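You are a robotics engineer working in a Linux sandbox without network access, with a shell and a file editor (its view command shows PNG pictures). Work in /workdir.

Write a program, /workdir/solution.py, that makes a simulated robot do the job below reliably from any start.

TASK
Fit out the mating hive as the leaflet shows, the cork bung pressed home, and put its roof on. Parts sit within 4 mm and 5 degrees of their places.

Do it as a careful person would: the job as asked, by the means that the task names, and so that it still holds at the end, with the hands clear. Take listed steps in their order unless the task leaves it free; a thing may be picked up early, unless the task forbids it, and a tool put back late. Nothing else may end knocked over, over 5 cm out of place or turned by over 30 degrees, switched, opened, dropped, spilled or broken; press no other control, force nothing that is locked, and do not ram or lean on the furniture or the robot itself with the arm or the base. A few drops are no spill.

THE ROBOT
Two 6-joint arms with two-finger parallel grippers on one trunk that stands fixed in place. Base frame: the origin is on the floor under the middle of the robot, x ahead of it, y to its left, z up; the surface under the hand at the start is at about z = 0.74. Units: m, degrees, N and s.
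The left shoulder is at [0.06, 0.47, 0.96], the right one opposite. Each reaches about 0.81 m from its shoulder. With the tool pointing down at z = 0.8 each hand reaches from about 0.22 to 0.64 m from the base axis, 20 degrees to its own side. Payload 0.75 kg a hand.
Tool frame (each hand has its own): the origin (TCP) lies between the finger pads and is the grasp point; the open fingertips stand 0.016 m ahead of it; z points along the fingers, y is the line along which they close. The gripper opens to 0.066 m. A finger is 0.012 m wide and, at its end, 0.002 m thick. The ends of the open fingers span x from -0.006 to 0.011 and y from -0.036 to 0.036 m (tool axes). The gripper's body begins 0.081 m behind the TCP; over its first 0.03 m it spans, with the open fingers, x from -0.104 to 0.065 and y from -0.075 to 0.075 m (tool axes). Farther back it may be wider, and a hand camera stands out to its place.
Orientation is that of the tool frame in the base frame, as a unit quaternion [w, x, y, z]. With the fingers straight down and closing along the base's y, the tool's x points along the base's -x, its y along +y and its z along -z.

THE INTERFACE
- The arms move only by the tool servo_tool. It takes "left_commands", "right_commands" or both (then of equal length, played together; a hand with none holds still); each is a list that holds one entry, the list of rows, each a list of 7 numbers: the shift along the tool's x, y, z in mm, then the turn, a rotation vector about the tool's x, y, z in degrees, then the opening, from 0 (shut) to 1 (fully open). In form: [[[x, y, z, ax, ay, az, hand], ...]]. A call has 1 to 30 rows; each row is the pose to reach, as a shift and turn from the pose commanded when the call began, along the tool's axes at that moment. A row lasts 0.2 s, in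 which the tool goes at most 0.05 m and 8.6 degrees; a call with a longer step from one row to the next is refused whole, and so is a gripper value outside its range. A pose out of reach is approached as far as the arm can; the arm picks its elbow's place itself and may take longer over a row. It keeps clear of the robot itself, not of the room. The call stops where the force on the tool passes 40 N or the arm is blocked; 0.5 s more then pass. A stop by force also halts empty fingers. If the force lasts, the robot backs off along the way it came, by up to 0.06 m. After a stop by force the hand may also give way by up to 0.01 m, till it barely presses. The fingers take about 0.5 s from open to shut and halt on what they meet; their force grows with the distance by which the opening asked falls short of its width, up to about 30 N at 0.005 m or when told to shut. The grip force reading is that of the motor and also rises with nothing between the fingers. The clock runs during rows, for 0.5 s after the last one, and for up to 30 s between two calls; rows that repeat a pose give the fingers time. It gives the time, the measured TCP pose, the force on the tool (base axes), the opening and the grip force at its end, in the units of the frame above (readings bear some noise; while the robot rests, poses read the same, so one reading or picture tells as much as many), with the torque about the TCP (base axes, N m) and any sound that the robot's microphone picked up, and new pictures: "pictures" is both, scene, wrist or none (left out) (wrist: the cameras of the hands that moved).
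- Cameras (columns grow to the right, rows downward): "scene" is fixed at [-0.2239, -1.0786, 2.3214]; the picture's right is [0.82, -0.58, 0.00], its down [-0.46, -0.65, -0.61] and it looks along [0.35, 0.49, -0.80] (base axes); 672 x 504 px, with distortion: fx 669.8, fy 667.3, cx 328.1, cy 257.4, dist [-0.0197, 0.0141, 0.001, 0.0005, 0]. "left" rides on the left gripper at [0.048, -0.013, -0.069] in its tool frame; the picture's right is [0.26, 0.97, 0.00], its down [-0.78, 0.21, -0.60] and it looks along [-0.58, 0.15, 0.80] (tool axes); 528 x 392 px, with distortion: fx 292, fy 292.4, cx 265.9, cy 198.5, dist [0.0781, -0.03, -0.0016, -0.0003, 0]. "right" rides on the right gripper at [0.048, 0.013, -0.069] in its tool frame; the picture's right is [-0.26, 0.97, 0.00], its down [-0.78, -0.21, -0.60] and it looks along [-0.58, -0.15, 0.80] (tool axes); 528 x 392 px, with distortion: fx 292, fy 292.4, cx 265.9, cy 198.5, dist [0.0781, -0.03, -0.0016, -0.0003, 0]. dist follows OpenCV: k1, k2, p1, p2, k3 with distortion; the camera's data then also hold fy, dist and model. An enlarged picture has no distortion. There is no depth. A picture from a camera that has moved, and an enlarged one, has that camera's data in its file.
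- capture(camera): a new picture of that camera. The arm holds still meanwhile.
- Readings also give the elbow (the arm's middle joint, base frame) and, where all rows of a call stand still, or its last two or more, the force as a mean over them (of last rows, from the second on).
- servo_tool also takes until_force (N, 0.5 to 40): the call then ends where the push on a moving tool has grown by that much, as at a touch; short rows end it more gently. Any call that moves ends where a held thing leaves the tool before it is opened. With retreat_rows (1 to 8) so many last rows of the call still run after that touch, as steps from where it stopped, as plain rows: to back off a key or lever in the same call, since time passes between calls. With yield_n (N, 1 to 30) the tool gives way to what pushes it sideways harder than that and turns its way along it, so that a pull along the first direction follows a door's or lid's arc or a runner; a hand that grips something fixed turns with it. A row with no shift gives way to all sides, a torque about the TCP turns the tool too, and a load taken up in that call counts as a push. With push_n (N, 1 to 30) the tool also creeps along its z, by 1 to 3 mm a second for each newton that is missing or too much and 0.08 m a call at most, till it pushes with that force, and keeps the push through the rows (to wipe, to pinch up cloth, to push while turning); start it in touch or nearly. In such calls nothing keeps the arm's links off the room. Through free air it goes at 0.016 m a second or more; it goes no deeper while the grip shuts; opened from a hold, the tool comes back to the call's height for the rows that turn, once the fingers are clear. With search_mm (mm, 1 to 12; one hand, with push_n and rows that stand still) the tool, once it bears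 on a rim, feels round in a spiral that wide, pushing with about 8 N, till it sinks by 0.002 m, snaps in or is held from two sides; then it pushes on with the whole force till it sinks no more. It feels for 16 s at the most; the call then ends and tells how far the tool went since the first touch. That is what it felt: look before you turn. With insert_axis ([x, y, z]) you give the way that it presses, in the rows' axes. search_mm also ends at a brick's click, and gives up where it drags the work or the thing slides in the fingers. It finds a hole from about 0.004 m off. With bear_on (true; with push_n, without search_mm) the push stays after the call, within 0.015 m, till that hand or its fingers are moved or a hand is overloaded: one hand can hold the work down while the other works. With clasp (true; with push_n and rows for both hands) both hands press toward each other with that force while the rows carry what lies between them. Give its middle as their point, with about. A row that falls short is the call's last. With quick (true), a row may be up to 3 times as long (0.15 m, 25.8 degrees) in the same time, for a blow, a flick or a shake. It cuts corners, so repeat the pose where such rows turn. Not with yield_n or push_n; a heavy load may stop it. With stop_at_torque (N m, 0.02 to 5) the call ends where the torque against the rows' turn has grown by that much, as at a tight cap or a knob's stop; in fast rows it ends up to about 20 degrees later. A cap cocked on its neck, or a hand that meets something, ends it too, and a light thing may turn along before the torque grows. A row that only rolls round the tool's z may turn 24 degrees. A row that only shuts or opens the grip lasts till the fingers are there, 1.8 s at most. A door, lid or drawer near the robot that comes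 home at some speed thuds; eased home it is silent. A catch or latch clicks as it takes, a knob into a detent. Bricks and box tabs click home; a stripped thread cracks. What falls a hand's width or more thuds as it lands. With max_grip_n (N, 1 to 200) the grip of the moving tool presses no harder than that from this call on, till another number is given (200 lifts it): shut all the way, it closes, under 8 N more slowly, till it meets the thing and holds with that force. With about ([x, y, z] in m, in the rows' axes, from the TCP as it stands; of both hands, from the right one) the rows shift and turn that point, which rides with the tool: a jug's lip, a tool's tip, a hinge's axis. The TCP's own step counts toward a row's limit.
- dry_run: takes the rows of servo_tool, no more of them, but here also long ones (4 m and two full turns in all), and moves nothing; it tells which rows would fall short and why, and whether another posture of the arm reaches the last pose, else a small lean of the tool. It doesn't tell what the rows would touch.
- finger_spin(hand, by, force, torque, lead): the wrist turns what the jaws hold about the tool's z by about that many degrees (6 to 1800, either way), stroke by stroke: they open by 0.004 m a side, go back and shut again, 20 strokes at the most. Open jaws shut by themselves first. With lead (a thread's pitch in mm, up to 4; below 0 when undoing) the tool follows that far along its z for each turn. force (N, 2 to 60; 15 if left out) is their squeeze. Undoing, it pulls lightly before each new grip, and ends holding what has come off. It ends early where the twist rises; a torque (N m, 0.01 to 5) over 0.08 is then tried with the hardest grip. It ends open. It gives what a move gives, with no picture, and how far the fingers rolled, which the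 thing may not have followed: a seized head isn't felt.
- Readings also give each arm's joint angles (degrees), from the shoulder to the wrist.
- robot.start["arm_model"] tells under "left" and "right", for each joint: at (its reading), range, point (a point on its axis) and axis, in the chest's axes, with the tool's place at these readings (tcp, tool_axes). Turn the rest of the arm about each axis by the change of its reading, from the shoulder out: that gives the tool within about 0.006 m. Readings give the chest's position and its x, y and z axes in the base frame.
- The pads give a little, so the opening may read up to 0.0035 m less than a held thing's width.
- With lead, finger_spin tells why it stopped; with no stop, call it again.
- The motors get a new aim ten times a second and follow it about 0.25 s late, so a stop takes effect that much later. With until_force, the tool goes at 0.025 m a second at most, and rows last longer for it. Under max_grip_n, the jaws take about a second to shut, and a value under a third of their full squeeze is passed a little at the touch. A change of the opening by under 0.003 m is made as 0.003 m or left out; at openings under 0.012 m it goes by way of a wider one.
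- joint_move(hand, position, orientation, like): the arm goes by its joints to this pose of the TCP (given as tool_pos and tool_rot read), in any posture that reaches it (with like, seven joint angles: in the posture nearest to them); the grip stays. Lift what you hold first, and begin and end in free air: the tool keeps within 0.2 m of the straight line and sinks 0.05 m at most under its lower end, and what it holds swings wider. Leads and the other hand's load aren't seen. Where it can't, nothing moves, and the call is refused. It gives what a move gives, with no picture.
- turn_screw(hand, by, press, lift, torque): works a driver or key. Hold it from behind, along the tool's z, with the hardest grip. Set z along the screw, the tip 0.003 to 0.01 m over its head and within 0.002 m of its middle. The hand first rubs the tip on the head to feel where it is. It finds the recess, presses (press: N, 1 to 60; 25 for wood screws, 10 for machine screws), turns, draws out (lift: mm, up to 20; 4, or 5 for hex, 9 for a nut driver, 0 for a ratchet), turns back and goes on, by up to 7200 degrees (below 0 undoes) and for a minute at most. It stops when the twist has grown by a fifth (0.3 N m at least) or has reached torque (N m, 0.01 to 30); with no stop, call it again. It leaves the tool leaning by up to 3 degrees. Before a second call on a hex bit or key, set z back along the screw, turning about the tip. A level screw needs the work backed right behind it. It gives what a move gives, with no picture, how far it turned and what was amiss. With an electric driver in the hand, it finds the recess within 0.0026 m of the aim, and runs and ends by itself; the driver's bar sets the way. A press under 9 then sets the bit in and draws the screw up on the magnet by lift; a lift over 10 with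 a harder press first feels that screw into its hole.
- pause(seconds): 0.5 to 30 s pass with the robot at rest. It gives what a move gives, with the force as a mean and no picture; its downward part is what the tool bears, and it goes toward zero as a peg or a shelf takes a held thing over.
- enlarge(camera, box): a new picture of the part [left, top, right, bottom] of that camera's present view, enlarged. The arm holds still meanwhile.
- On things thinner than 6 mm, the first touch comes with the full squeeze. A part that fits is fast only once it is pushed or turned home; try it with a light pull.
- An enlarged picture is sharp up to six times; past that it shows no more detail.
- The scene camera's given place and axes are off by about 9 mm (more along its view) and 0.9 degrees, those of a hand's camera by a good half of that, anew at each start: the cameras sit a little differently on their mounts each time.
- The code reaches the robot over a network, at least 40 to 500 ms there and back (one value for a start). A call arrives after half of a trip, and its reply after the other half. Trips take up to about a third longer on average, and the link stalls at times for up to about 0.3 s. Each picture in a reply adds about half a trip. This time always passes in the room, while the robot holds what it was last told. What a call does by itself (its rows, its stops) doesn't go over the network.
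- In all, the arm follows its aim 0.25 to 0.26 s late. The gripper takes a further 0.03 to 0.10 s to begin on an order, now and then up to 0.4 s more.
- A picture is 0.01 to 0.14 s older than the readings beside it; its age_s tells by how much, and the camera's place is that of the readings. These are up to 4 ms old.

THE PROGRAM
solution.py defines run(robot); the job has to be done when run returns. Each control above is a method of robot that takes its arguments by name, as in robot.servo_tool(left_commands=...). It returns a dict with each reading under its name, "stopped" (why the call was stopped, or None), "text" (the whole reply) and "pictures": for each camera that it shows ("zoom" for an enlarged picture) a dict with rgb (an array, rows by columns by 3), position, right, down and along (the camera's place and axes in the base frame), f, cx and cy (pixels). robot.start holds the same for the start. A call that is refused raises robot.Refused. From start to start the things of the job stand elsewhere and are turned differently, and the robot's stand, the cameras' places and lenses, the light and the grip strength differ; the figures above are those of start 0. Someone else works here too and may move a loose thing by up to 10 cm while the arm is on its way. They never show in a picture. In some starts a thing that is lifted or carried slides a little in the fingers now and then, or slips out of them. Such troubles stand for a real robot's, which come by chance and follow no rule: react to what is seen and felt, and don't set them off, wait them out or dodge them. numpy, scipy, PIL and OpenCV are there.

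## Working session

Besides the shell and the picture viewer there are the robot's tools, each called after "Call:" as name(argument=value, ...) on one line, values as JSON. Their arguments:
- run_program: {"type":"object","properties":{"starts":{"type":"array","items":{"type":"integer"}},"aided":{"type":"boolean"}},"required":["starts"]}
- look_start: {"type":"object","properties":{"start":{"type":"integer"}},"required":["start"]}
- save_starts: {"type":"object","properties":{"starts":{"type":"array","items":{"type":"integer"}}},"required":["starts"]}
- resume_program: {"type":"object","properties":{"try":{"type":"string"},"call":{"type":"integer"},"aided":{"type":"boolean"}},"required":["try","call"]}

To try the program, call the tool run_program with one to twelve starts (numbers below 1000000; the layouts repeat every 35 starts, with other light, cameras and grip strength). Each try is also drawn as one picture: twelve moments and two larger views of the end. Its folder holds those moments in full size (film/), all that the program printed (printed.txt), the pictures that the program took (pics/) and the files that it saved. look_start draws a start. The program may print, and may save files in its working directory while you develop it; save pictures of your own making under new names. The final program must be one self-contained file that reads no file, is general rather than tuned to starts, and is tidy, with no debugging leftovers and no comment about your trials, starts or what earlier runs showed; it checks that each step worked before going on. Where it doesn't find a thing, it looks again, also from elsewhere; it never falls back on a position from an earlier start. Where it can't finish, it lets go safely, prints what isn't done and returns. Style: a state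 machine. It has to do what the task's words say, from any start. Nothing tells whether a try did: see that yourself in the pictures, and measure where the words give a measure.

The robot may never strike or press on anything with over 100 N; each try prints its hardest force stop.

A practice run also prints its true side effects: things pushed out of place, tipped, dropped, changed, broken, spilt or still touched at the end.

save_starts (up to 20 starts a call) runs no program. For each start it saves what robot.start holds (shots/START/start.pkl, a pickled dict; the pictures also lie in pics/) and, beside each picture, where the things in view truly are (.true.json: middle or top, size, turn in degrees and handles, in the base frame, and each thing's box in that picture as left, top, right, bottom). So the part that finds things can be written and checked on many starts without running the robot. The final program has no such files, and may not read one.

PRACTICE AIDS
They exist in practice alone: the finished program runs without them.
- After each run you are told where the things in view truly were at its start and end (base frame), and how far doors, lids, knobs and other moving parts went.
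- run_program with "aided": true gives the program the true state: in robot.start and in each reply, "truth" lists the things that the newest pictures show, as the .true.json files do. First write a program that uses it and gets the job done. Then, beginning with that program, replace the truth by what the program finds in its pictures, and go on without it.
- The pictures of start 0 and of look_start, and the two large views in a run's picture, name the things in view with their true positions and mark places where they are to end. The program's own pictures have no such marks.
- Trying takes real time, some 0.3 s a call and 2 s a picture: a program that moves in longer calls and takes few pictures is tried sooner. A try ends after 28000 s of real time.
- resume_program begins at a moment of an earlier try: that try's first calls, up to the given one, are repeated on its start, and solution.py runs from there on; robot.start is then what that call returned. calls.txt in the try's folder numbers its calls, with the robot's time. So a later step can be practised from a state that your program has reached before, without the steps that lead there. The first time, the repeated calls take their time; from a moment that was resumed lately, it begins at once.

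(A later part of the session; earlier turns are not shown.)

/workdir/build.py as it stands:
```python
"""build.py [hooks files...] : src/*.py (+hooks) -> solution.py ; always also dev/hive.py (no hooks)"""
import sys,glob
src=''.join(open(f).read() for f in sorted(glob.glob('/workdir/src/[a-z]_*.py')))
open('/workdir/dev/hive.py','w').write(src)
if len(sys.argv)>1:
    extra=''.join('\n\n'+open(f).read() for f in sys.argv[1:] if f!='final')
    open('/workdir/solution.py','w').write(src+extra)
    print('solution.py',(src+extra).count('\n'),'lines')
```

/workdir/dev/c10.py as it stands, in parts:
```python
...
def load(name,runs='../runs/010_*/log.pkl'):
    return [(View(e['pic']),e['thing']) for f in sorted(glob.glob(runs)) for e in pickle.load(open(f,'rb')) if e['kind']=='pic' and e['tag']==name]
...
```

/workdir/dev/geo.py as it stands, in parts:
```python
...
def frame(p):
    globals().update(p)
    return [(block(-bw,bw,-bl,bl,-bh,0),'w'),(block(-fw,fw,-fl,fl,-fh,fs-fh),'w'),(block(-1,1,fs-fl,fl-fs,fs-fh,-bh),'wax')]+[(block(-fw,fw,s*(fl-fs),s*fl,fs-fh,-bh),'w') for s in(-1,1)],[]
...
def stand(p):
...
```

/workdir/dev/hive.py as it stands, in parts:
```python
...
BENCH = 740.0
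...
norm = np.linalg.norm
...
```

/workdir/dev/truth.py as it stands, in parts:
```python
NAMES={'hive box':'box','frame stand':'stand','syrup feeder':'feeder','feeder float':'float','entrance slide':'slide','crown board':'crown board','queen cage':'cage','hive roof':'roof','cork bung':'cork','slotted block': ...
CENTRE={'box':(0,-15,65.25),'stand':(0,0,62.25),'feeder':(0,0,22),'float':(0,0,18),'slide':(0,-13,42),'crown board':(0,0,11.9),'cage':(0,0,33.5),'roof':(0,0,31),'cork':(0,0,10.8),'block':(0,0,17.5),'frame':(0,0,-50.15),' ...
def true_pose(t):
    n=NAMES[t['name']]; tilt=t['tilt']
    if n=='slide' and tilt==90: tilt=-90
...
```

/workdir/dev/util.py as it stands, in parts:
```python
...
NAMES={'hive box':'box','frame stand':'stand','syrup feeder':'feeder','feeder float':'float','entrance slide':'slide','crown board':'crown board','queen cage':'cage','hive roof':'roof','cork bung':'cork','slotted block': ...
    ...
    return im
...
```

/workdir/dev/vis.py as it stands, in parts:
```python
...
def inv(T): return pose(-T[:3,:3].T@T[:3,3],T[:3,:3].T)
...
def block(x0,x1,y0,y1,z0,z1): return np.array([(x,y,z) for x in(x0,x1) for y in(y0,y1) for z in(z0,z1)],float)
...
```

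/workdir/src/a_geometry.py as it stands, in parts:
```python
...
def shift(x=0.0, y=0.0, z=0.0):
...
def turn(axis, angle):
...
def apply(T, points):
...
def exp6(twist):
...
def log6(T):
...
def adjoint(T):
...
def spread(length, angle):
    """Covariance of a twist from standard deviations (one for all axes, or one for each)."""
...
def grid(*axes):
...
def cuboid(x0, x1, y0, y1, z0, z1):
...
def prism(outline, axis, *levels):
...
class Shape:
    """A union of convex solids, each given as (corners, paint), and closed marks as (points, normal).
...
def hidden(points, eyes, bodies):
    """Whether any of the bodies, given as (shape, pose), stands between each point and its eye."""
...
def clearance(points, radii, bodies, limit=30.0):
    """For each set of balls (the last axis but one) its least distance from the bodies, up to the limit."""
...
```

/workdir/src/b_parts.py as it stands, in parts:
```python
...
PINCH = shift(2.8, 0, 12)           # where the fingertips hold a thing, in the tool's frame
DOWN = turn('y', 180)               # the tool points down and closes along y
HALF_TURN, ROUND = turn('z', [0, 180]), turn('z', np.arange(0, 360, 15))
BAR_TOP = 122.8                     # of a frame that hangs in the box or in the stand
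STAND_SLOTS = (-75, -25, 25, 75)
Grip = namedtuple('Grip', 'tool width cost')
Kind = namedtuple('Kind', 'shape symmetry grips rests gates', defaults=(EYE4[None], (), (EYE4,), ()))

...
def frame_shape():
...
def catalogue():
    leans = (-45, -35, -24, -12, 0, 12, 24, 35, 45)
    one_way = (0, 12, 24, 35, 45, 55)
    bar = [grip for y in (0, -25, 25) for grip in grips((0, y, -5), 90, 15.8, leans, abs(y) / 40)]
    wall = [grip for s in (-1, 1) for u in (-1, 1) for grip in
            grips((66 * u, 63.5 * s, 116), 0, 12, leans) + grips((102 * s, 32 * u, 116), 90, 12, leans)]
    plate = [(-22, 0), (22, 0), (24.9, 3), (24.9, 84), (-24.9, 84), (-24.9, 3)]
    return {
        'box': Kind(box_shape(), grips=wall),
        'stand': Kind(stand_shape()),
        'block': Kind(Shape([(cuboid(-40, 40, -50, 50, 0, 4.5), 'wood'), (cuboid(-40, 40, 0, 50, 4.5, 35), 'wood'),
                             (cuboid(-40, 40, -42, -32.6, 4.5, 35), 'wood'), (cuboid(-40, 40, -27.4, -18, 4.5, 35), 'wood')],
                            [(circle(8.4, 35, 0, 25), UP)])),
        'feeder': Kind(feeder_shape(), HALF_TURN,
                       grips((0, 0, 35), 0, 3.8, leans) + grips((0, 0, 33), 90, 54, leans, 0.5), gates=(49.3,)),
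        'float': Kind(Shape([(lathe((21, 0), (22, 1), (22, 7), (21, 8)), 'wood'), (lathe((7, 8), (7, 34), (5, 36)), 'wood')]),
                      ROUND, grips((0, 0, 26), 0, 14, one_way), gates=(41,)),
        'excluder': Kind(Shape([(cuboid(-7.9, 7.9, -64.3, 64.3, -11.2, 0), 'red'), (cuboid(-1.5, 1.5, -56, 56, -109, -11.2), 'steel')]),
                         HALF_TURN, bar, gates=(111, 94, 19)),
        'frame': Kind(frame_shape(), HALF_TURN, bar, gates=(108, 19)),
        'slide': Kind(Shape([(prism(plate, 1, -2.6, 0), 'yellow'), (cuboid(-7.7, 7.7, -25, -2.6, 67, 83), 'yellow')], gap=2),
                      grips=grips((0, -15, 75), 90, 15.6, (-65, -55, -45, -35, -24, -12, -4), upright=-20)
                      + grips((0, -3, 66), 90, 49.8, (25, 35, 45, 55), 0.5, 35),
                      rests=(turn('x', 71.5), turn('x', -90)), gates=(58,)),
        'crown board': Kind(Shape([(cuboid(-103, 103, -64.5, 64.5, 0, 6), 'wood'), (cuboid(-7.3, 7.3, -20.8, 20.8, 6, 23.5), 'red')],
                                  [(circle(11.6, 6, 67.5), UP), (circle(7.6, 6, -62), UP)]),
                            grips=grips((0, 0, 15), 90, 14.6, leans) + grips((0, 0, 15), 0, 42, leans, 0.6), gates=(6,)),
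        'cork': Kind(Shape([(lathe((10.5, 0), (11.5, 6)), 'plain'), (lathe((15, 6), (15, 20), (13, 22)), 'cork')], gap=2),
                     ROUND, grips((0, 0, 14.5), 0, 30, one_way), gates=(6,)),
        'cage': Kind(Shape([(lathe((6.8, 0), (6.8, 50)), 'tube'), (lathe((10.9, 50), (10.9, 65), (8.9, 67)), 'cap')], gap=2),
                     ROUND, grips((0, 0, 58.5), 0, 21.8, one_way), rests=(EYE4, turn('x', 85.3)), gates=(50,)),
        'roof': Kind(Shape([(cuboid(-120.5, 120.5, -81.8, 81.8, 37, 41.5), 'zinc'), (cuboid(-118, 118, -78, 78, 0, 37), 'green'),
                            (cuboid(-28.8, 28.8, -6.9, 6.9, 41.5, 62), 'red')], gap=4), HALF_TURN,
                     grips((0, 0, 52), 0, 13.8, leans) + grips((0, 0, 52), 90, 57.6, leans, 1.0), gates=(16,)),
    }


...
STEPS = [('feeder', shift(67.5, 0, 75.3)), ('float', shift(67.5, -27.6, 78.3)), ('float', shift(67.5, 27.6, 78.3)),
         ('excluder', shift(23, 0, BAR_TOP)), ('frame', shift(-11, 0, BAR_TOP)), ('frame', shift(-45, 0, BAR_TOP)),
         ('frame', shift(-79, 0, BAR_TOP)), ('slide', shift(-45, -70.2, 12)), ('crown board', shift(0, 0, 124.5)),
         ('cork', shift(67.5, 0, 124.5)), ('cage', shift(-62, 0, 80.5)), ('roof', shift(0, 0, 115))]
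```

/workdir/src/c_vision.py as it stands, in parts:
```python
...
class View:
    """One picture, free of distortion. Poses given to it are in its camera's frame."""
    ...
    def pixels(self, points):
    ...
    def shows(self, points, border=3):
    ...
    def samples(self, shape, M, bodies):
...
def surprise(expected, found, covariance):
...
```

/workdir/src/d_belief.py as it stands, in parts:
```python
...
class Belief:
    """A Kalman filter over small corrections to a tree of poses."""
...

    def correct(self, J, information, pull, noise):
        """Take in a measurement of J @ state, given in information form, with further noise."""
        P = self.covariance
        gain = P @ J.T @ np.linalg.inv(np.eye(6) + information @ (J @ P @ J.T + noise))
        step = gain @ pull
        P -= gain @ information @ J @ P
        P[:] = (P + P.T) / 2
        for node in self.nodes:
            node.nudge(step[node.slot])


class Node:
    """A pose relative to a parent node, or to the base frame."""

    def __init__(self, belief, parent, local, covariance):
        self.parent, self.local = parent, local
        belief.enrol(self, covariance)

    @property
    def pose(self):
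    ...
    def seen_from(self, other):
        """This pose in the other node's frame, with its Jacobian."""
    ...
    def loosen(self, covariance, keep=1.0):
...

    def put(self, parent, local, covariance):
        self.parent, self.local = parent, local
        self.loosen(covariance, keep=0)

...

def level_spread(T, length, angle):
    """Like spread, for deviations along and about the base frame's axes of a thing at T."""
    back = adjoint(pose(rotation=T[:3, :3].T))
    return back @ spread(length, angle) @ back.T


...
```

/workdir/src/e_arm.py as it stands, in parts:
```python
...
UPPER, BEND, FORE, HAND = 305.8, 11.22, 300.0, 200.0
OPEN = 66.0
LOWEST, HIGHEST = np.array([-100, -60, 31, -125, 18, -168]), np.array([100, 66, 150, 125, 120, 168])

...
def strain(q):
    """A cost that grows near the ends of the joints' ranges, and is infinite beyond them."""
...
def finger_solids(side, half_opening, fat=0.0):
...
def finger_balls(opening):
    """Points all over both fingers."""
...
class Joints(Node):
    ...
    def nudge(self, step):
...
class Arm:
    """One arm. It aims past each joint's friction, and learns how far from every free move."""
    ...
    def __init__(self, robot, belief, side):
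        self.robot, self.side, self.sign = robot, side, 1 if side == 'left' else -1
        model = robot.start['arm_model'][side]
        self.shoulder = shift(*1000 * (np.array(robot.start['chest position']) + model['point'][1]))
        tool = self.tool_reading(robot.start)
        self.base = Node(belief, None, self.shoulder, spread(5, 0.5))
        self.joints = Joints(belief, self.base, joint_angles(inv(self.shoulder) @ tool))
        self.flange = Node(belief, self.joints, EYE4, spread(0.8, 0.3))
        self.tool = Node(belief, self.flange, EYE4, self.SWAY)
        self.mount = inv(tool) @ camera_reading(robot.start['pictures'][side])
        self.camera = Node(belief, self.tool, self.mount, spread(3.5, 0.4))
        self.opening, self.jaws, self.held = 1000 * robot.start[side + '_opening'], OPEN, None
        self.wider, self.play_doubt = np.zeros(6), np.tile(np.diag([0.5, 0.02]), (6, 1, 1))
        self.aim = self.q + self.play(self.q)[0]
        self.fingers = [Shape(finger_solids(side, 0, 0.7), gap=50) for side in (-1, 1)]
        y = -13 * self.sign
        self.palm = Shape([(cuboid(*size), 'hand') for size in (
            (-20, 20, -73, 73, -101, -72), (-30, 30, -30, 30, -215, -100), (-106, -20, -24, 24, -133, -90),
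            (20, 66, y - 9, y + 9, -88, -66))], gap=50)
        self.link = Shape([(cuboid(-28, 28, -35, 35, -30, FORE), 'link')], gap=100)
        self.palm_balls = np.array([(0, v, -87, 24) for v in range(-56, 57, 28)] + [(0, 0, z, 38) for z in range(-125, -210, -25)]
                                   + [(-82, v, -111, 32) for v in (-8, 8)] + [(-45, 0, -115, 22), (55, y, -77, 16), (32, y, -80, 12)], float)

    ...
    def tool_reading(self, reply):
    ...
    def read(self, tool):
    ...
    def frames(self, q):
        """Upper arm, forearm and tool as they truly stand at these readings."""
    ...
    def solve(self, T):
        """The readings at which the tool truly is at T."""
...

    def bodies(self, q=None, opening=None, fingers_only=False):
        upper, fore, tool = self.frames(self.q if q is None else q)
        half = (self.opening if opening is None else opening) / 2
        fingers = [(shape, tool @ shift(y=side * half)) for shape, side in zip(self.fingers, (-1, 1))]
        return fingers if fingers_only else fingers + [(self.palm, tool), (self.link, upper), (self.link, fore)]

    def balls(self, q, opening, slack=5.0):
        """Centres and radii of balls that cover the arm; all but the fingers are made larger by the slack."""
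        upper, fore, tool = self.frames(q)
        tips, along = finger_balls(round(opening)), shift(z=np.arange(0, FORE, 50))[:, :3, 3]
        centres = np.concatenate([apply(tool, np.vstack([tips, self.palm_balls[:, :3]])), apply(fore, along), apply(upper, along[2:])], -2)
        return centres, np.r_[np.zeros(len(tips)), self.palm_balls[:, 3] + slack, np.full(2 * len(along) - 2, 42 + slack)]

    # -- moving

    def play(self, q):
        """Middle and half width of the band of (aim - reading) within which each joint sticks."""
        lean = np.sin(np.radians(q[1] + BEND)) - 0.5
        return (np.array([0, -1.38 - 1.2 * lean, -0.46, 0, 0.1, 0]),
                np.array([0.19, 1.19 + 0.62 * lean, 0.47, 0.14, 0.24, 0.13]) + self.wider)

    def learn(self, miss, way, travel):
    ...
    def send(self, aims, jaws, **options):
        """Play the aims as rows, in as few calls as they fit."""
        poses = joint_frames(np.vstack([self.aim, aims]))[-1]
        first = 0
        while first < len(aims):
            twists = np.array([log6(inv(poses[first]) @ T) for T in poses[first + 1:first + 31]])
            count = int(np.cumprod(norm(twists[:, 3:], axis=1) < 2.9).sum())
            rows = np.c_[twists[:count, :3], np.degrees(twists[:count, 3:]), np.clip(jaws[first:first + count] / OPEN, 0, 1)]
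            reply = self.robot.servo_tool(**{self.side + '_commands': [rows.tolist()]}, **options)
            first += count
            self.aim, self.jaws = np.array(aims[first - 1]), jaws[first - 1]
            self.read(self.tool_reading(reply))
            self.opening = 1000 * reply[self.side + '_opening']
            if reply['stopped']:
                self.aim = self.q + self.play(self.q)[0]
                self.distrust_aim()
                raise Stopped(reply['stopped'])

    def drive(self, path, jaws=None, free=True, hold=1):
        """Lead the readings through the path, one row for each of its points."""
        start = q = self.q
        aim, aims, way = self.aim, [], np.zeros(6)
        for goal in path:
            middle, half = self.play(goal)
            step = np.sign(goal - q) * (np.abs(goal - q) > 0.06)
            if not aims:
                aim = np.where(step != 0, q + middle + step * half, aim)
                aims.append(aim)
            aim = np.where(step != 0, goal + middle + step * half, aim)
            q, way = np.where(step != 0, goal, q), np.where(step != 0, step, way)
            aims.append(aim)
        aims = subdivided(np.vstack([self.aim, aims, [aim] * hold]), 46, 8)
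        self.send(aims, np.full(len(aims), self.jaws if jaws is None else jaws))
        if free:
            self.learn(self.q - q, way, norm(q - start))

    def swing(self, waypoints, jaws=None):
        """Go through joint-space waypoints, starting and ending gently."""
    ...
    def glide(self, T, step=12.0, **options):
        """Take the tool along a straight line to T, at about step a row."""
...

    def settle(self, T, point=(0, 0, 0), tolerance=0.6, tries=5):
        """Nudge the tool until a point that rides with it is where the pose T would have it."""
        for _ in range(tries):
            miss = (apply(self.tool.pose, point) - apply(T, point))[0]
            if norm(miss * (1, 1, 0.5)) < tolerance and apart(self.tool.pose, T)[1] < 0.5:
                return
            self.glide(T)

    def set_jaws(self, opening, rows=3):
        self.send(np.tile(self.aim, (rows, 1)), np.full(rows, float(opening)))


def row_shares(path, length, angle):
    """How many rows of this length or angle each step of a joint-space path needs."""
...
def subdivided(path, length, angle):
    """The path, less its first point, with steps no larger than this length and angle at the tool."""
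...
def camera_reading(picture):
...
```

```bash
cd /workdir && python3 - <<'E'
p='src/d_belief.py'; s=open(p).read()
a=s.index("    def correct(self, J"); b=s.index("class Node:")
s=s[:a]+'''    def correct(self, node, camera, match, noise):
        """Take in a match of the node as the camera sees it, which bears this further noise."""
        (expected, J), P, total = node.seen_from(camera), self.covariance, np.zeros(self.SIZE)
        gain = P @ J.T @ np.linalg.inv(np.eye(6) + match.information @ (J @ P @ J.T + noise))
        for _ in range(3):
            bend = log6(inv(expected @ exp6(J @ total)) @ inv(camera.pose) @ node.pose)
            step = gain @ (match.pull - match.information @ bend) - total
            total += step
            for each in self.nodes:
                each.nudge(step[each.slot])
        P -= gain @ match.information @ J @ P
        P[:] = (P + P.T) / 2


'''+s[b:]
a=s.index("def level_spread")
s=s[:a]+'''def spread_in(frame, length, angle):
    """Like spread, with the deviations along and about the axes of a frame other than the twist's own."""
    return adjoint(frame) @ spread(length, angle) @ adjoint(frame).T


class Site(namedtuple('Site', 'base local gates')):
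    """A place for a thing, in another thing or else in the base frame.

    The gates are the heights over it at which the thing, on its way down, enters something narrow."""

    @property
    def pose(self):
        return self.base.pose @ self.local if self.base else self.local

    @property
    def rise(self):
        return max(self.gates, default=20) + 12


class Thing(Node):
    def __init__(self, belief, name, kind):
        super().__init__(belief, None, EYE4, np.zeros((6, 6)))
        self.name, self.kind, self.shape = name, kind, kind.shape
        self.site = self.holder = None

    @property
    def known(self):
        return bool(self.site or self.holder)

    def play(self, size):
        """Covariance of a slip in the fingers, or of a push where the thing rests, of about this size."""
        if self.holder:
            return spread_in(inv(self.local) @ PINCH, size * np.array([1, 0.25, 1]), size * np.array([0.7, 1.5, 0.7]))
        tilt = 0.6 if self.site.base or self.pose[2, 2] < 0.99 else 0.05
        return spread_in(pose(rotation=self.pose[:3, :3].T), size * np.array([1, 1, tilt]), size * np.array([tilt, tilt, 1]))

    def rest(self, site, size):
        self.site, self.holder = site, None
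        self.parent, self.local = site.base, site.local
        self.loosen(self.play(size), keep=0)

    def hold(self, arm, grip):
        self.site, self.holder = None, arm
        self.parent, self.local = arm.tool, inv(grip.tool)
        self.loosen(self.play(1.5), keep=0)
'''
a=s.index("    def put(self, parent, local"); b=s.index("def spread_in")
s=s[:a].rstrip()+"\n\n\n"+s[b:]
open(p,'w').write(s)

p='src/e_arm.py'; s=open(p).read()
s=s.replace("spread(3.5, 0.4))","spread((3, 3, 7), 0.4))")
s=s.replace('''        self.opening, self.jaws, self.held = 1000 * robot.start[side + '_opening'], OPEN, None
''','''        self.opening, self.jaws = 1000 * robot.start[side + '_opening'], OPEN
        self.other = self.held = None
''')
s=s.replace('''            self.read(self.tool_reading(reply))
            self.opening = 1000 * reply[self.side + '_opening']
''','''            for arm in (self, self.other):
                arm.read(arm.tool_reading(reply))
                arm.opening = 1000 * reply[arm.side + '_opening']
''')
s=s.replace('''            if not aims:
                aim = np.where(step != 0, q + middle + step * half, aim)
''','''            if not aims:
                aim = q + middle + np.where(step != 0, step * half, np.clip(aim - q - middle, -half, half))
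''')
a=s.index("    def settle(self"); b=s.index("    def set_jaws")
s=s[:a]+'''    def miss(self, T):
        """How far the held thing, or else the fingertips, are at worst from where the pose T would have them."""
        points = apply(self.held.local, self.held.shape.corners) if self.held else cuboid(-15, 15, -15, 15, -15, 15)
        return norm((apply(self.tool.pose, points) - apply(T, points)) * (1, 1, 0.5), axis=1).max()

    def settle(self, T, tolerance=0.7, tries=6):
        """Nudge the tool until it is at T; the tolerance grows with each try."""
        for k in range(tries):
            if self.miss(T) < tolerance + 0.08 * k:
                return
            self.glide(T)

'''+s[b:]
s=s.replace("def set_jaws(self, opening, rows=3):","def set_jaws(self, opening, rows=2):")
s=s.replace('''        return centres, np.r_[np.zeros(len(tips)), self.palm_balls[:, 3] + slack, np.full(2 * len(along) - 2, 42 + slack)]''','''        return centres, np.r_[np.zeros(len(tips)), self.palm_balls[:, 3] + slack, np.full(2 * len(along) - 2, 42 + slack)]''')
open(p,'w').write(s)
E
cat > src/f_cell.py <<'E'


# ------------------------------------------------------------------------------------------- cell

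class Stuck(Exception):
    """No way was found to do something."""


class Cell:
    """The arms and things on the bench, and free ways between them."""

    def __init__(self, robot):
        self.robot, self.belief, kinds = robot, Belief(), catalogue()
        self.arms = left, right = [Arm(robot, self.belief, side) for side in ('left', 'right')]
        left.other, right.other = right, left
        self.things = [Thing(self.belief, name, kinds[name]) for name in ['box', 'stand', 'block'] + [name for name, _ in STEPS]]
        self.box, self.stand, self.block, *self.parts = self.things
        self.backs, self.room = [570.0, 700.0], []
        self.bound_room()

    def bound_room(self):
        """Whatever else stands on the bench stands behind the job's things, so keep in front of them."""
        for thing in self.things:
            if thing.site:
                side = int(thing.pose[1, 3] < 250)
                self.backs[side] = max(self.backs[side], apply(thing.pose, thing.shape.corners)[:, 0].max() + 20)
        solids = [cuboid(200, 1200, -1200, 1200, 600, BENCH), cuboid(-200, 140, -300, 300, 600, 1000)]
        for x, (y0, y1, top) in zip(self.backs, ((260, 1200, 970), (-1200, 260, 1120))):
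            solids.append(prism([(x, BENCH), (x + 0.3 * (top - BENCH), top), (1200, top), (1200, BENCH)], 1, y0, y1))
        self.room = [(Shape([(solid, 'room')], gap=2000), EYE4) for solid in solids]

    def bodies(self, *but):
        return [(thing.shape, thing.pose) for thing in self.things if thing.known and thing not in but]

    def obstacles(self, arm):
        return self.room + self.bodies(arm.held) + arm.other.bodies()

    @staticmethod
    def gaps(arm, q, bodies, opening=None):
        """The clearance of an arm and of what it holds at each set of readings."""
        centres, radii = arm.balls(q, arm.opening if opening is None else opening)
        if arm.held:
            probes = apply(arm.frames(q)[2] @ arm.held.local, arm.held.shape.probes)
            centres, radii = np.concatenate([centres, probes], -2), np.r_[radii, np.zeros(probes.shape[-2])]
        return clearance(centres, radii, bodies, 40.0)

    def route(self, arm, goal, opening):
        """Waypoints of a free way to these readings, or None."""
        bodies = self.obstacles(arm)
        first, last = self.gaps(arm, np.array([arm.q, goal]), bodies, opening)
        if last < 0:
            return None

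        def free(path):
            fine = subdivided(np.vstack([arm.q, path]), 12, 4)
            done = np.arange(len(fine))
            needed = np.minimum(22, np.minimum(first - 2 + 2 * done, last - 2 + 2 * done[::-1]))
            return (self.gaps(arm, fine, bodies, opening) >= needed).all()

        def lifted(q):
            T = arm.frames(q)[2]
            inward = (arm.shoulder - T)[:2, 3] / norm((arm.shoulder - T)[:2, 3])
            steps = [(0, 0), (50, 0), (40, 60), (110, 0), (110, 90), (180, 60), (200, 160), (40, 180)]
            tries = arm.solve(np.array([shift(*(back * inward), up) @ T for up, back in steps]))
            return [via for k, via in enumerate(tries) if k == 0 or np.isfinite(strain(via))]

        paths = [np.array([a, b, goal]) for a in lifted(arm.q) for b in lifted(goal)]
        paths.sort(key=lambda path: row_shares(np.vstack([arm.q, path]), 30, 8).sum())
        random = np.random.default_rng(0)
        for path in paths + [np.insert(path, 1, (path[0] + path[1]) / 2 + random.normal(0, (25, 15, 15, 20, 20, 40)), 0) for path in paths]:
            if np.isfinite(strain(path[1:-2])).all() and free(path):
                return path
        return None

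    def travel(self, arm, T):
        """Take the tool to T, with the jaws open if they are empty. The other arm makes way if need be."""
        goal, jaws = arm.solve(T), None if arm.held else OPEN
        path = self.route(arm, goal, jaws)
        if path is None and not arm.other.held:
            self.park(arm.other)
            path = self.route(arm, goal, jaws)
        if path is None:
            raise Stuck(f'no free way for the {arm.side} arm')
        arm.swing(path, jaws)

    def park(self, arm):
        goal = arm.solve(shift(240, 560 * arm.sign, 1080) @ turn('y', -15) @ DOWN)
        path = self.route(arm, goal, OPEN)
        if path is None:
            raise Stuck(f'the {arm.side} arm cannot withdraw')
        if norm(arm.q - goal) > 5:
            arm.swing(path, None if arm.held else OPEN)


class Eyes:
    """The cameras. A look enlarges a thing and corrects the belief by what the picture shows."""
    GOOD = 0.42

    def __init__(self, cell):
        self.cell, pictures = cell, cell.robot.start['pictures']
        self.lenses = {name: View.of(picture) for name, picture in pictures.items()}
        self.arms = {arm.side: arm for arm in cell.arms}
        self.cameras = {arm.side: arm.camera for arm in cell.arms}
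        self.cameras['scene'] = Node(cell.belief, None, camera_reading(pictures['scene']), spread((6, 6, 14), 0.7))

    def screens(self, name, *but):
        """All that may hide something from a camera, in that camera's frame."""
        bodies = self.cell.bodies(*but) + [body for arm in self.cell.arms for body in arm.bodies(fingers_only=arm.side == name)]
        back = inv(self.cameras[name].pose)
        return [(shape, back @ T) for shape, T in bodies]

    def shoot(self, name, points=None, margin=0.0):
        """A new picture; an enlarged one if these points, in the camera's frame, fill less than the whole."""
        lens, width = self.lenses[name], np.inf
        if points is not None:
            uv, scale = lens.pixels(points), lens.focal / np.median(points[:, 2])
            span = ((np.ptp(uv, axis=0) + 2 * margin * scale) / lens.size).max()
            width = max(span, 1 / 6, scale / 3.5)
        if width > 0.85:
            picture = self.cell.robot.capture(camera=name)['pictures'][name]
        else:
            half = width * lens.size / 2
            centre = np.clip((uv.min(0) + uv.max(0)) / 2, half, lens.size - half)
            box = np.r_[centre - half, centre + half].round().astype(int).tolist()
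            picture = self.cell.robot.enlarge(camera=name, box=box)['pictures']['zoom']
        if name in self.arms:
            self.arms[name].read(camera_reading(picture) @ inv(self.arms[name].mount))
        return View.of(picture)

    def accept(self, name, node, shape, match):
        """Correct the belief by a match. Errors of the model itself count as noise, most of all along the view."""
        middle = apply(match.pose, shape.middle)[0]
        ray = match.pose[:3, :3].T @ middle / norm(middle)
        noise = spread_in(shift(*shape.middle), 0.15, 0.1 + 6 / shape.radius)
        noise[:3, :3] += np.outer(ray, ray) * (0.12 * norm(middle) / shape.radius) ** 2
        self.cell.belief.correct(node, self.cameras[name], match, noise)

    def calibrate(self, arm):
        """Find how a hand's camera sits, from its open fingers."""
        shape = Shape([solid for side in (-1, 1) for solid in finger_solids(side, arm.opening / 2)], gap=1)
        match = self.shoot(arm.side).match(shape, inv(arm.camera.local), arm.tool.doubt(arm.camera), [])
        if match and match.score > 0.65:
            self.accept(arm.side, arm.tool, shape, match)
            return True
        return False

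    def follow(self, name, view, thing):
        """Match a thing in a picture: True if it is found, False if it is missing, None if too little of it is in view."""
        camera, screens = self.cameras[name], self.screens(name, thing)
        M, doubt = thing.seen_from(camera)[0], thing.doubt(camera) + spread(0.3, 0.2)
        if thing.shape.lengths[view.samples(thing.shape, M, screens)].sum() < 40 + thing.shape.radius:
            return None
        slip = thing.play(5)
        near, far = (view.match(thing.shape, M, covariance, screens) for covariance in (doubt, doubt + slip))
        near_score = near.score if near and surprise(M, near.pose, doubt) < 30 else 0
        if far and far.score > max(near_score + 0.06, self.GOOD + 0.08):
            thing.loosen(slip)
            near, near_score = far, far.score
        if near_score < self.GOOD:
            return False
        self.accept(name, thing, thing.shape, near)
        return True

    def look(self, name, thing, *others):
        """Enlarge the thing, and follow it and the others in that picture. The result is as that of follow."""
        M = thing.seen_from(self.cameras[name])[0]
        index = self.lenses[name].samples(thing.shape, M, self.screens(name, thing))
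        if thing.shape.lengths[index].sum() < 40 + thing.shape.radius:
            return None
        others = [other for other in others if other and other.known]
        margin = 3 * np.sqrt(np.trace(thing.doubt(self.cameras[name])[:3, :3])) + (35 if others else 12)
        view = self.shoot(name, apply(M, thing.shape.points[index]), margin)
        for other in others:
            self.follow(name, view, other)
        return self.follow(name, view, thing)

    def vantage(self, arm, thing, poses, later=(), avoid=()):
        """The cost and the tool pose of the best view for an arm's camera on a thing at these poses.

        The bodies in later stand about then; views from the directions in avoid add little."""
        target = np.mean([apply(T, thing.shape.middle)[0] for T in poses], 0)
        heading, pitch, distance, roll = grid(np.arange(0, 360, 15), (22, 35, 50, 65), (210, 290, 380, 480, 600), (-40, 0, 40, 180))
        aimed = shift(*target) @ turn('z', heading - 90) @ turn('x', -90 - pitch) @ shift(z=-distance)
        cameras = aimed @ turn('z', roll + 180) @ turn('x', -8)
        tools = cameras @ inv(arm.camera.local)
        q = arm.solve(tools)
        cost = strain(q) + distance / 250 + 3 * np.maximum(0, 2.3 * thing.shape.radius / distance - 1) + np.abs(q - arm.q).sum(1) / 400
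        for direction in avoid:
            cost += 1.5 * (aimed[:, :3, 2] @ direction) ** 2
        cost[tools[:, 2, 3] < BENCH + 130] = np.inf
        keep = np.argsort(cost)[:min(350, np.isfinite(cost).sum())]
        screens = self.cell.bodies(thing) + arm.other.bodies() + list(later)
        if len(keep):
            keep = keep[self.cell.gaps(arm, q[keep], self.cell.obstacles(arm) + list(later), OPEN) > 30]
        if not len(keep):
            return np.inf, None
        probes = thing.shape.probes[::1 + len(thing.shape.probes) // 50]
        eyes = np.repeat(cameras[keep, :3, 3], len(probes), 0)
        for T in poses:
            seen = ~hidden(np.tile(apply(T, probes), (len(keep), 1)), eyes, screens + [(thing.shape, T)])
            cost[keep] -= 2 / len(poses) * np.log(seen.reshape(len(keep), -1).mean(1) + 0.02)
        best = keep[cost[keep].argmin()]
        return cost[best], tools[best]
E
cat > src/g_plan.py <<'E'


# --------------------------------------------------------------------------------------- planning

Leg = namedtuple('Leg', 'arm grip site')    # an arm takes a thing with a grip and brings it to a site
ROOM = 4.5                                  # between an opened finger and what it is to pinch
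MIDAIR = [shift(x, y, BENCH + z) @ turn('z', heading) for x, y, z, heading in zip(*grid((300, 380), (-40, 40), (290, 330), range(0, 360, 20)))]


def on_bench(shape, rest, x, y, heading):
    """The pose of a shape that lies on the bench, turned as in rest, with its middle over x, y."""
    middle = apply(rest, shape.middle)[0]
    return shift(x, y, BENCH) @ turn('z', heading) @ shift(-middle[0], -middle[1], -apply(rest, shape.corners)[:, 2].min()) @ rest


class Planner:
    """Chooses arms and grips, and where a thing has to be put down or handed over on its way."""
    REGRASP, HANDOVER = 6.0, 5.0

    def __init__(self, cell):
        self.cell = cell

    @staticmethod
    def reach(arm, tools, rise):
        """The strain of a move between each tool pose and that far above it, and the readings on the way."""
        q = arm.solve(shift(z=np.array([0, 0.15, 0.45, 1]) * rise).reshape(4, *[1] * (tools.ndim - 2), 4, 4) @ tools)
        return strain(q).max(0), q

    def postures(self, arm, thing, grips, site, bodies):
        """For each symmetry and grip, the cost of taking the thing from the site or leaving it there."""
        T = site.pose
        cost, q = self.reach(arm, T @ thing.kind.symmetry[:, None] @ np.array([grip.tool for grip in grips]), max(site.rise, HOVER))
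        widths = np.array([grip.width for grip in grips])
        for width in set(widths):
            which = np.isfinite(cost) & (widths == width)
            if which.any():
                balls = arm.balls(q[:, which], min(width + 2 * ROOM, OPEN))
                gap = clearance(*balls, bodies + [(thing.shape, T)], 4.0).min(0)
                cost[which] += np.where(gap > 1, 4 - gap, np.inf)
        return cost

    def table(self, thing, grips, site, *but):
        """The cost at a site for each arm and grip, in one row, at the best symmetry."""
        bodies = self.cell.room + self.cell.bodies(thing, *but)
        return np.concatenate([self.postures(arm, thing, grips, site, bodies).min(0) for arm in self.cell.arms])

    def free_spots(self, thing, reserved=()):
        """Sites on the bench with room all round: the nearest to the right arm, and the nearest to both arms."""
        x, y = grid(np.arange(330, 620, 20), np.arange(-740, 440, 20))
        left, right = (np.hypot(x - arm.shoulder[0, 3], y - arm.shoulder[1, 3]) for arm in self.cell.arms)
        bodies, sites = self.cell.room[2:] + self.cell.bodies(thing) + list(reserved), []
        headings = (0,) if len(thing.kind.symmetry) > 2 else range(0, 360 // len(thing.kind.symmetry), 30)
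        for rest in thing.kind.rests:
            for heading in headings:
                T = on_bench(thing.shape, rest, x, y, heading)
                probes = apply(T, thing.shape.probes[::1 + len(thing.shape.probes) // 60])
                gap = clearance(probes, 0.0, bodies, 45.0)
                gap[probes[..., 0].min(1) < 295] = 0
                for cost in (np.abs(right - 380), np.maximum(right, left - 60)):
                    best = np.where(gap > 14, cost - 3 * gap, np.inf).argmin()
                    if gap[best] > 14:
                        sites.append(Site(None, T[best], ()))
        return sites

    def berths(self, thing):
        """Free sites in the stand and in the block."""
        sites = [Site(getattr(self.cell, base), local, gates) for base, local, gates in thing.kind.berths]
        return [site for site in sites if site.base.known and
                clearance(apply(site.pose, thing.shape.probes), 0.0, self.cell.bodies(thing, site.base)) > 5]

    def handovers(self, thing, grips, giver, givable):
        """For each grip of the giver and of the taker, the cost of the best handover, and the thing's pose in it."""
        tools, turned = np.array([grip.tool for grip in grips]), thing.kind.symmetry[:, None] @ np.array([grip.tool for grip in grips])
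        cost, where = np.full((len(grips),) * 2, np.inf), np.zeros((len(grips),) * 2, int)
        if np.ptp((tools @ PINCH)[:, :3, 3], axis=0).max() < 10:
            return cost, where
        poses, taker = np.array(MIDAIR)[:, None] @ shift(z=-thing.shape.high[2]), giver.other
        giving, taking = self.reach(giver, poses @ tools, HOVER)[0], self.reach(taker, poses[:, None] @ turned, HOVER)[0]
        centres, radii = taker.hand_balls(max(grip.width for grip in grips) + 2 * ROOM)
        centres = apply(shift(z=[-HOVER, -12, 0, 12, HOVER])[:, None, None] @ turned, centres)
        for k in np.flatnonzero(givable & np.isfinite(giving).any(0)):
            gap = clearance(centres, radii, giver.hand_bodies(tools[k], grips[k].width + 2 * ROOM), 20.0).min(0)
            total = (giving[:, k, None, None] + taking + np.where(gap > 8, (20 - gap) / 8, np.inf)).min(1)
            cost[k], where[k] = total.min(0), total.argmin(0)
        return cost, where

    def ways(self, thing, roundabout):
        """The grips, and for each arm and grip the least cost of getting the thing into it, with the legs that do so."""
        arms, grips = self.cell.arms, list(thing.kind.grips)
        if thing.holder:
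            grips.append(Grip(inv(thing.local), thing.holder.grip.width, np.inf))
        count, own = len(grips), np.tile([grip.cost for grip in grips], 2)
        if thing.holder:
            cost = np.where(np.arange(2 * count) == (arms.index(thing.holder) + 1) * count - 1, 0, np.inf)
        else:
            cost = self.table(thing, grips, thing.site._replace(local=thing.local)) + own
        legs = [[Leg(arms[k // count], grips[k % count], None)] for k in range(2 * count)]

        def offer(k, price, source, site):
            if price < cost[k]:
                cost[k] = price
                legs[k] = legs[source][:-1] + [legs[source][-1]._replace(site=site), Leg(arms[k // count], grips[k % count], None)]

        if roundabout:
            sites = [(site, self.table(thing, grips, site)) for site in self.berths(thing) + self.free_spots(thing)]
            for _ in range(2):
                for site, there in sites:
                    source = (cost + there).argmin()
                    for k, price in enumerate(cost[source] + there[source] + self.REGRASP + there + own):
                        offer(k, price, source, site)
            for first, giver in zip((0, count), arms):
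                passing, where = self.handovers(thing, grips, giver, np.isfinite(cost[first:first + count]))
                passing += cost[first:first + count, None] + own[:count] + self.HANDOVER
                for k, source in enumerate(passing.argmin(0)):
                    site = Site(None, MIDAIR[where[source, k]] @ shift(z=-thing.shape.high[2]), None)
                    offer(count - first + k, passing[source, k], first + source, site)
        return grips, cost, legs

    def plan(self, thing, goals):
        """The cost and the legs of the best way to bring the thing to one of these sites."""
        best = np.inf, None
        for roundabout in (False, True):
            grips, cost, legs = self.ways(thing, roundabout)
            for goal in goals:
                total = cost + self.table(thing, grips, goal)
                k = total.argmin()
                if total[k] < best[0]:
                    best = total[k], legs[k][:-1] + [legs[k][-1]._replace(site=goal)]
            if best[0] < self.HANDOVER + 2:
                break
        return best
E
python3 - <<'E'
p='/workdir/src/e_arm.py'; s=open(p).read()
a=s.index("    def bodies(self, q=None"); b=s.index("    # -- moving")
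s=s[:a]+'''    def hand_bodies(self, tool, opening):
        return [(shape, tool @ shift(y=side * opening / 2)) for shape, side in zip(self.fingers, (-1, 1))] + [(self.palm, tool)]

    def bodies(self, q=None, fingers_only=False):
        upper, fore, tool = self.frames(self.q if q is None else q)
        hand = self.hand_bodies(tool, self.opening)
        return hand[:2] if fingers_only else hand + [(self.link, upper), (self.link, fore)]

    def hand_balls(self, opening):
        """Centres and radii of balls that cover the hand, in the tool's frame."""
        tips = finger_balls(round(opening))
        return np.vstack([tips, self.palm_balls[:, :3]]), np.r_[np.zeros(len(tips)), self.palm_balls[:, 3] + 3]

    def balls(self, q, opening):
        (upper, fore, tool), (hand, radii) = self.frames(q), self.hand_balls(opening)
        along = shift(z=np.arange(0, FORE, 50))[:, :3, 3]
        centres = np.concatenate([apply(tool, hand), apply(fore, along), apply(upper, along[2:])], -2)
        return centres, np.r_[radii, np.full(2 * len(along) - 2, 47)]

'''+s[b:]
s=s.replace("self.other = self.held = None","self.other = self.held = self.grip = None")
s=s.replace("OPEN = 66.0\n","OPEN, HOVER = 66.0, 45.0\n")
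open(p,'w').write(s)
p='/workdir/src/b_parts.py'; s=open(p).read()
s=s.replace("Kind = namedtuple('Kind', 'shape symmetry grips rests gates', defaults=(EYE4[None], (), (EYE4,), ()))","Kind = namedtuple('Kind', 'shape symmetry grips rests gates berths', defaults=(EYE4[None], (), (EYE4,), (), ()))")
s=s.replace('''                         HALF_TURN, bar, gates=(111, 94, 19)),''','''                         HALF_TURN, bar, (), (111, 94, 19), slots),''')
s=s.replace("Kind(frame_shape(), HALF_TURN, bar, gates=(108, 19)),","Kind(frame_shape(), HALF_TURN, bar, (), (108, 19), slots),")
s=s.replace("    plate = [(-22, 0)","    slots = [('stand', shift(x, 0, BAR_TOP), (111, 13)) for x in STAND_SLOTS]\n    plate = [(-22, 0)")
s=s.replace("rests=(turn('x', 71.5), turn('x', -90)), gates=(58,)),","rests=(turn('x', 71.5), turn('x', -90)), gates=(58,),\n                      berths=[('block', shift(0, -30, 4.5) @ flip @ shift(y=1.3), (30.5,)) for flip in HALF_TURN]),")
s=s.replace("grips((0, 0, 15), 0, 42, leans, 0.6), gates=(6,)),","grips((0, 0, 15), 0, 42, leans, 0.6), gates=(6,),\n                            berths=[('stand', shift(x, 0, 124.5) @ turn('z', a), ()) for x in (-40, 0, 40) for a in (60, 90, 120)]),")
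s=s.replace("rests=(EYE4, turn('x', 85.3)), gates=(50,)),","rests=(EYE4, turn('x', 85.3)), gates=(50,),\n                     berths=[('block', shift(0, 25, 4.5), (30.5,))]),")
open(p,'w').write(s)
E
cd /workdir; grep -o "slotted block[^;|]*" runs/*/printed.txt | head -3; cat runs/007_start15/printed.txt | head -20
```

```text
(no output)
```

```bash
cd /workdir && python3 build.py && cat > dev/fake.py <<'E'
from util import *
import types
LAY=pickle.load(open('/workdir/dev/layouts.pkl','rb'))
def populate(cell,truth):
    for t in sorted(truth,key=lambda t:t['name']!='frame stand'):
        n=NAMES[t['name']]; T=true_pose(t)
        free=[x for x in cell.things if x.name==n and not x.known]
        if not free or any(x.name==n and x.known and norm(x.pose[:3,3]-T[:3,3])<15 for x in cell.things): continue
        if n in('frame','excluder') and cell.stand.known: free[0].rest(Site(cell.stand,inv(cell.stand.pose)@T,(111,13)),1)
        else: free[0].rest(Site(None,T,()),1)
    cell.bound_room()
def make(s):
    robot=types.SimpleNamespace(start=pickle.load(open(f'/workdir/shots/{s}/start.pkl','rb')))
    cell=Cell(robot); truth=list(LAY[s]); names=[t['name'] for t in truth]
    if 'frame stand' not in names: truth.append(dict(name='frame stand',centre=[.5,.22,.802],yaw=-90,tilt=0))
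    populate(cell,truth)
    for k,x in enumerate([t for t in cell.things if t.name in('frame','excluder')]):
        if not x.known:
            for sl in STAND_SLOTS[::1 if x.name=='frame' else -1]:
                if all(norm(y.local[:3,3]-(sl,0,BAR_TOP))>15 for y in cell.things if y.parent is cell.stand): x.rest(Site(cell.stand,shift(sl,0,BAR_TOP),(111,13)),1); break
    for x in cell.things:
        if not x.known:
            for X,Y in [(370,-470),(400,-420),(350,-560),(410,-560),(330,-400),(330,-640),(330,-250),(330,-120),(450,-350)]:
                T=shift(X,Y,BENCH)@turn('z',-90)
                if clearance(apply(T,x.shape.probes),0.,cell.bodies())>12: x.rest(Site(None,T,()),1); break
    return cell
def lean(g): return np.degrees(np.arccos(-g.tool[2,2]))
def show(legs):
    if not legs: return 'NONE'
    f=lambda l:'%s%d>%s'%(l.arm.side[0].upper(),round(lean(l.grip)),'air' if l.site.gates is None else l.site.base.name if l.site.base else '(%d,%d)'%tuple(l.site.local[:2,3]))
    return ' '.join(map(f,legs))
E
cat > dev/study1.py <<'E'
from fake import *
for s in map(int,sys.argv[1:]):
    cell=make(s); P=Planner(cell); out=[]; t=time.time()
    for thing,(name,local) in zip(cell.parts,STEPS):
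        goal=Site(cell.box,local,thing.kind.gates)
        c,legs=P.plan(thing,[goal]); out.append('%s %.1f %s'%(name[:4],c,show(legs))); thing.rest(goal,1)
    print(s,'%.0fs'%(time.time()-t),' | '.join(out),flush=True)
E
cd dev && python3 study1.py 0 4 8
```

```text
0 21s feed 0.0 R0>box | floa 0.4 R12>box | floa 0.4 R12>box | excl 13.7 L45>air R12>box | fram 1.3 L24>box | fram 0.8 L24>box | fram inf NONE | slid 7.3 R35>block R4>box | crow 2.9 L24>box | cork inf NONE | cage 5.4 R55>box | roof 0.0 R0>box
4 20s feed inf NONE | floa 0.3 R0>box | floa 0.4 R12>box | excl 13.7 L45>air R12>box | fram 1.5 L35>box | fram 1.3 L24>box | fram inf NONE | slid 8.7 R45>block R12>box | crow 9.9 L0>stand L35>box | cork 3.9 R35>box | cage 0.0 R0>box | roof 0.0 R0>box
8 22s feed 0.0 R0>box | floa 0.4 R0>box | floa 0.4 R12>box | excl 13.7 L45>air R12>box | fram 9.2 L24>air R35>box | fram 2.6 L35>box | fram inf NONE | slid 0.7 R45>box | crow 12.0 L0>stand L45>box | cork 0.0 R0>box | cage 2.1 R24>box | roof 0.6 R24>box
```

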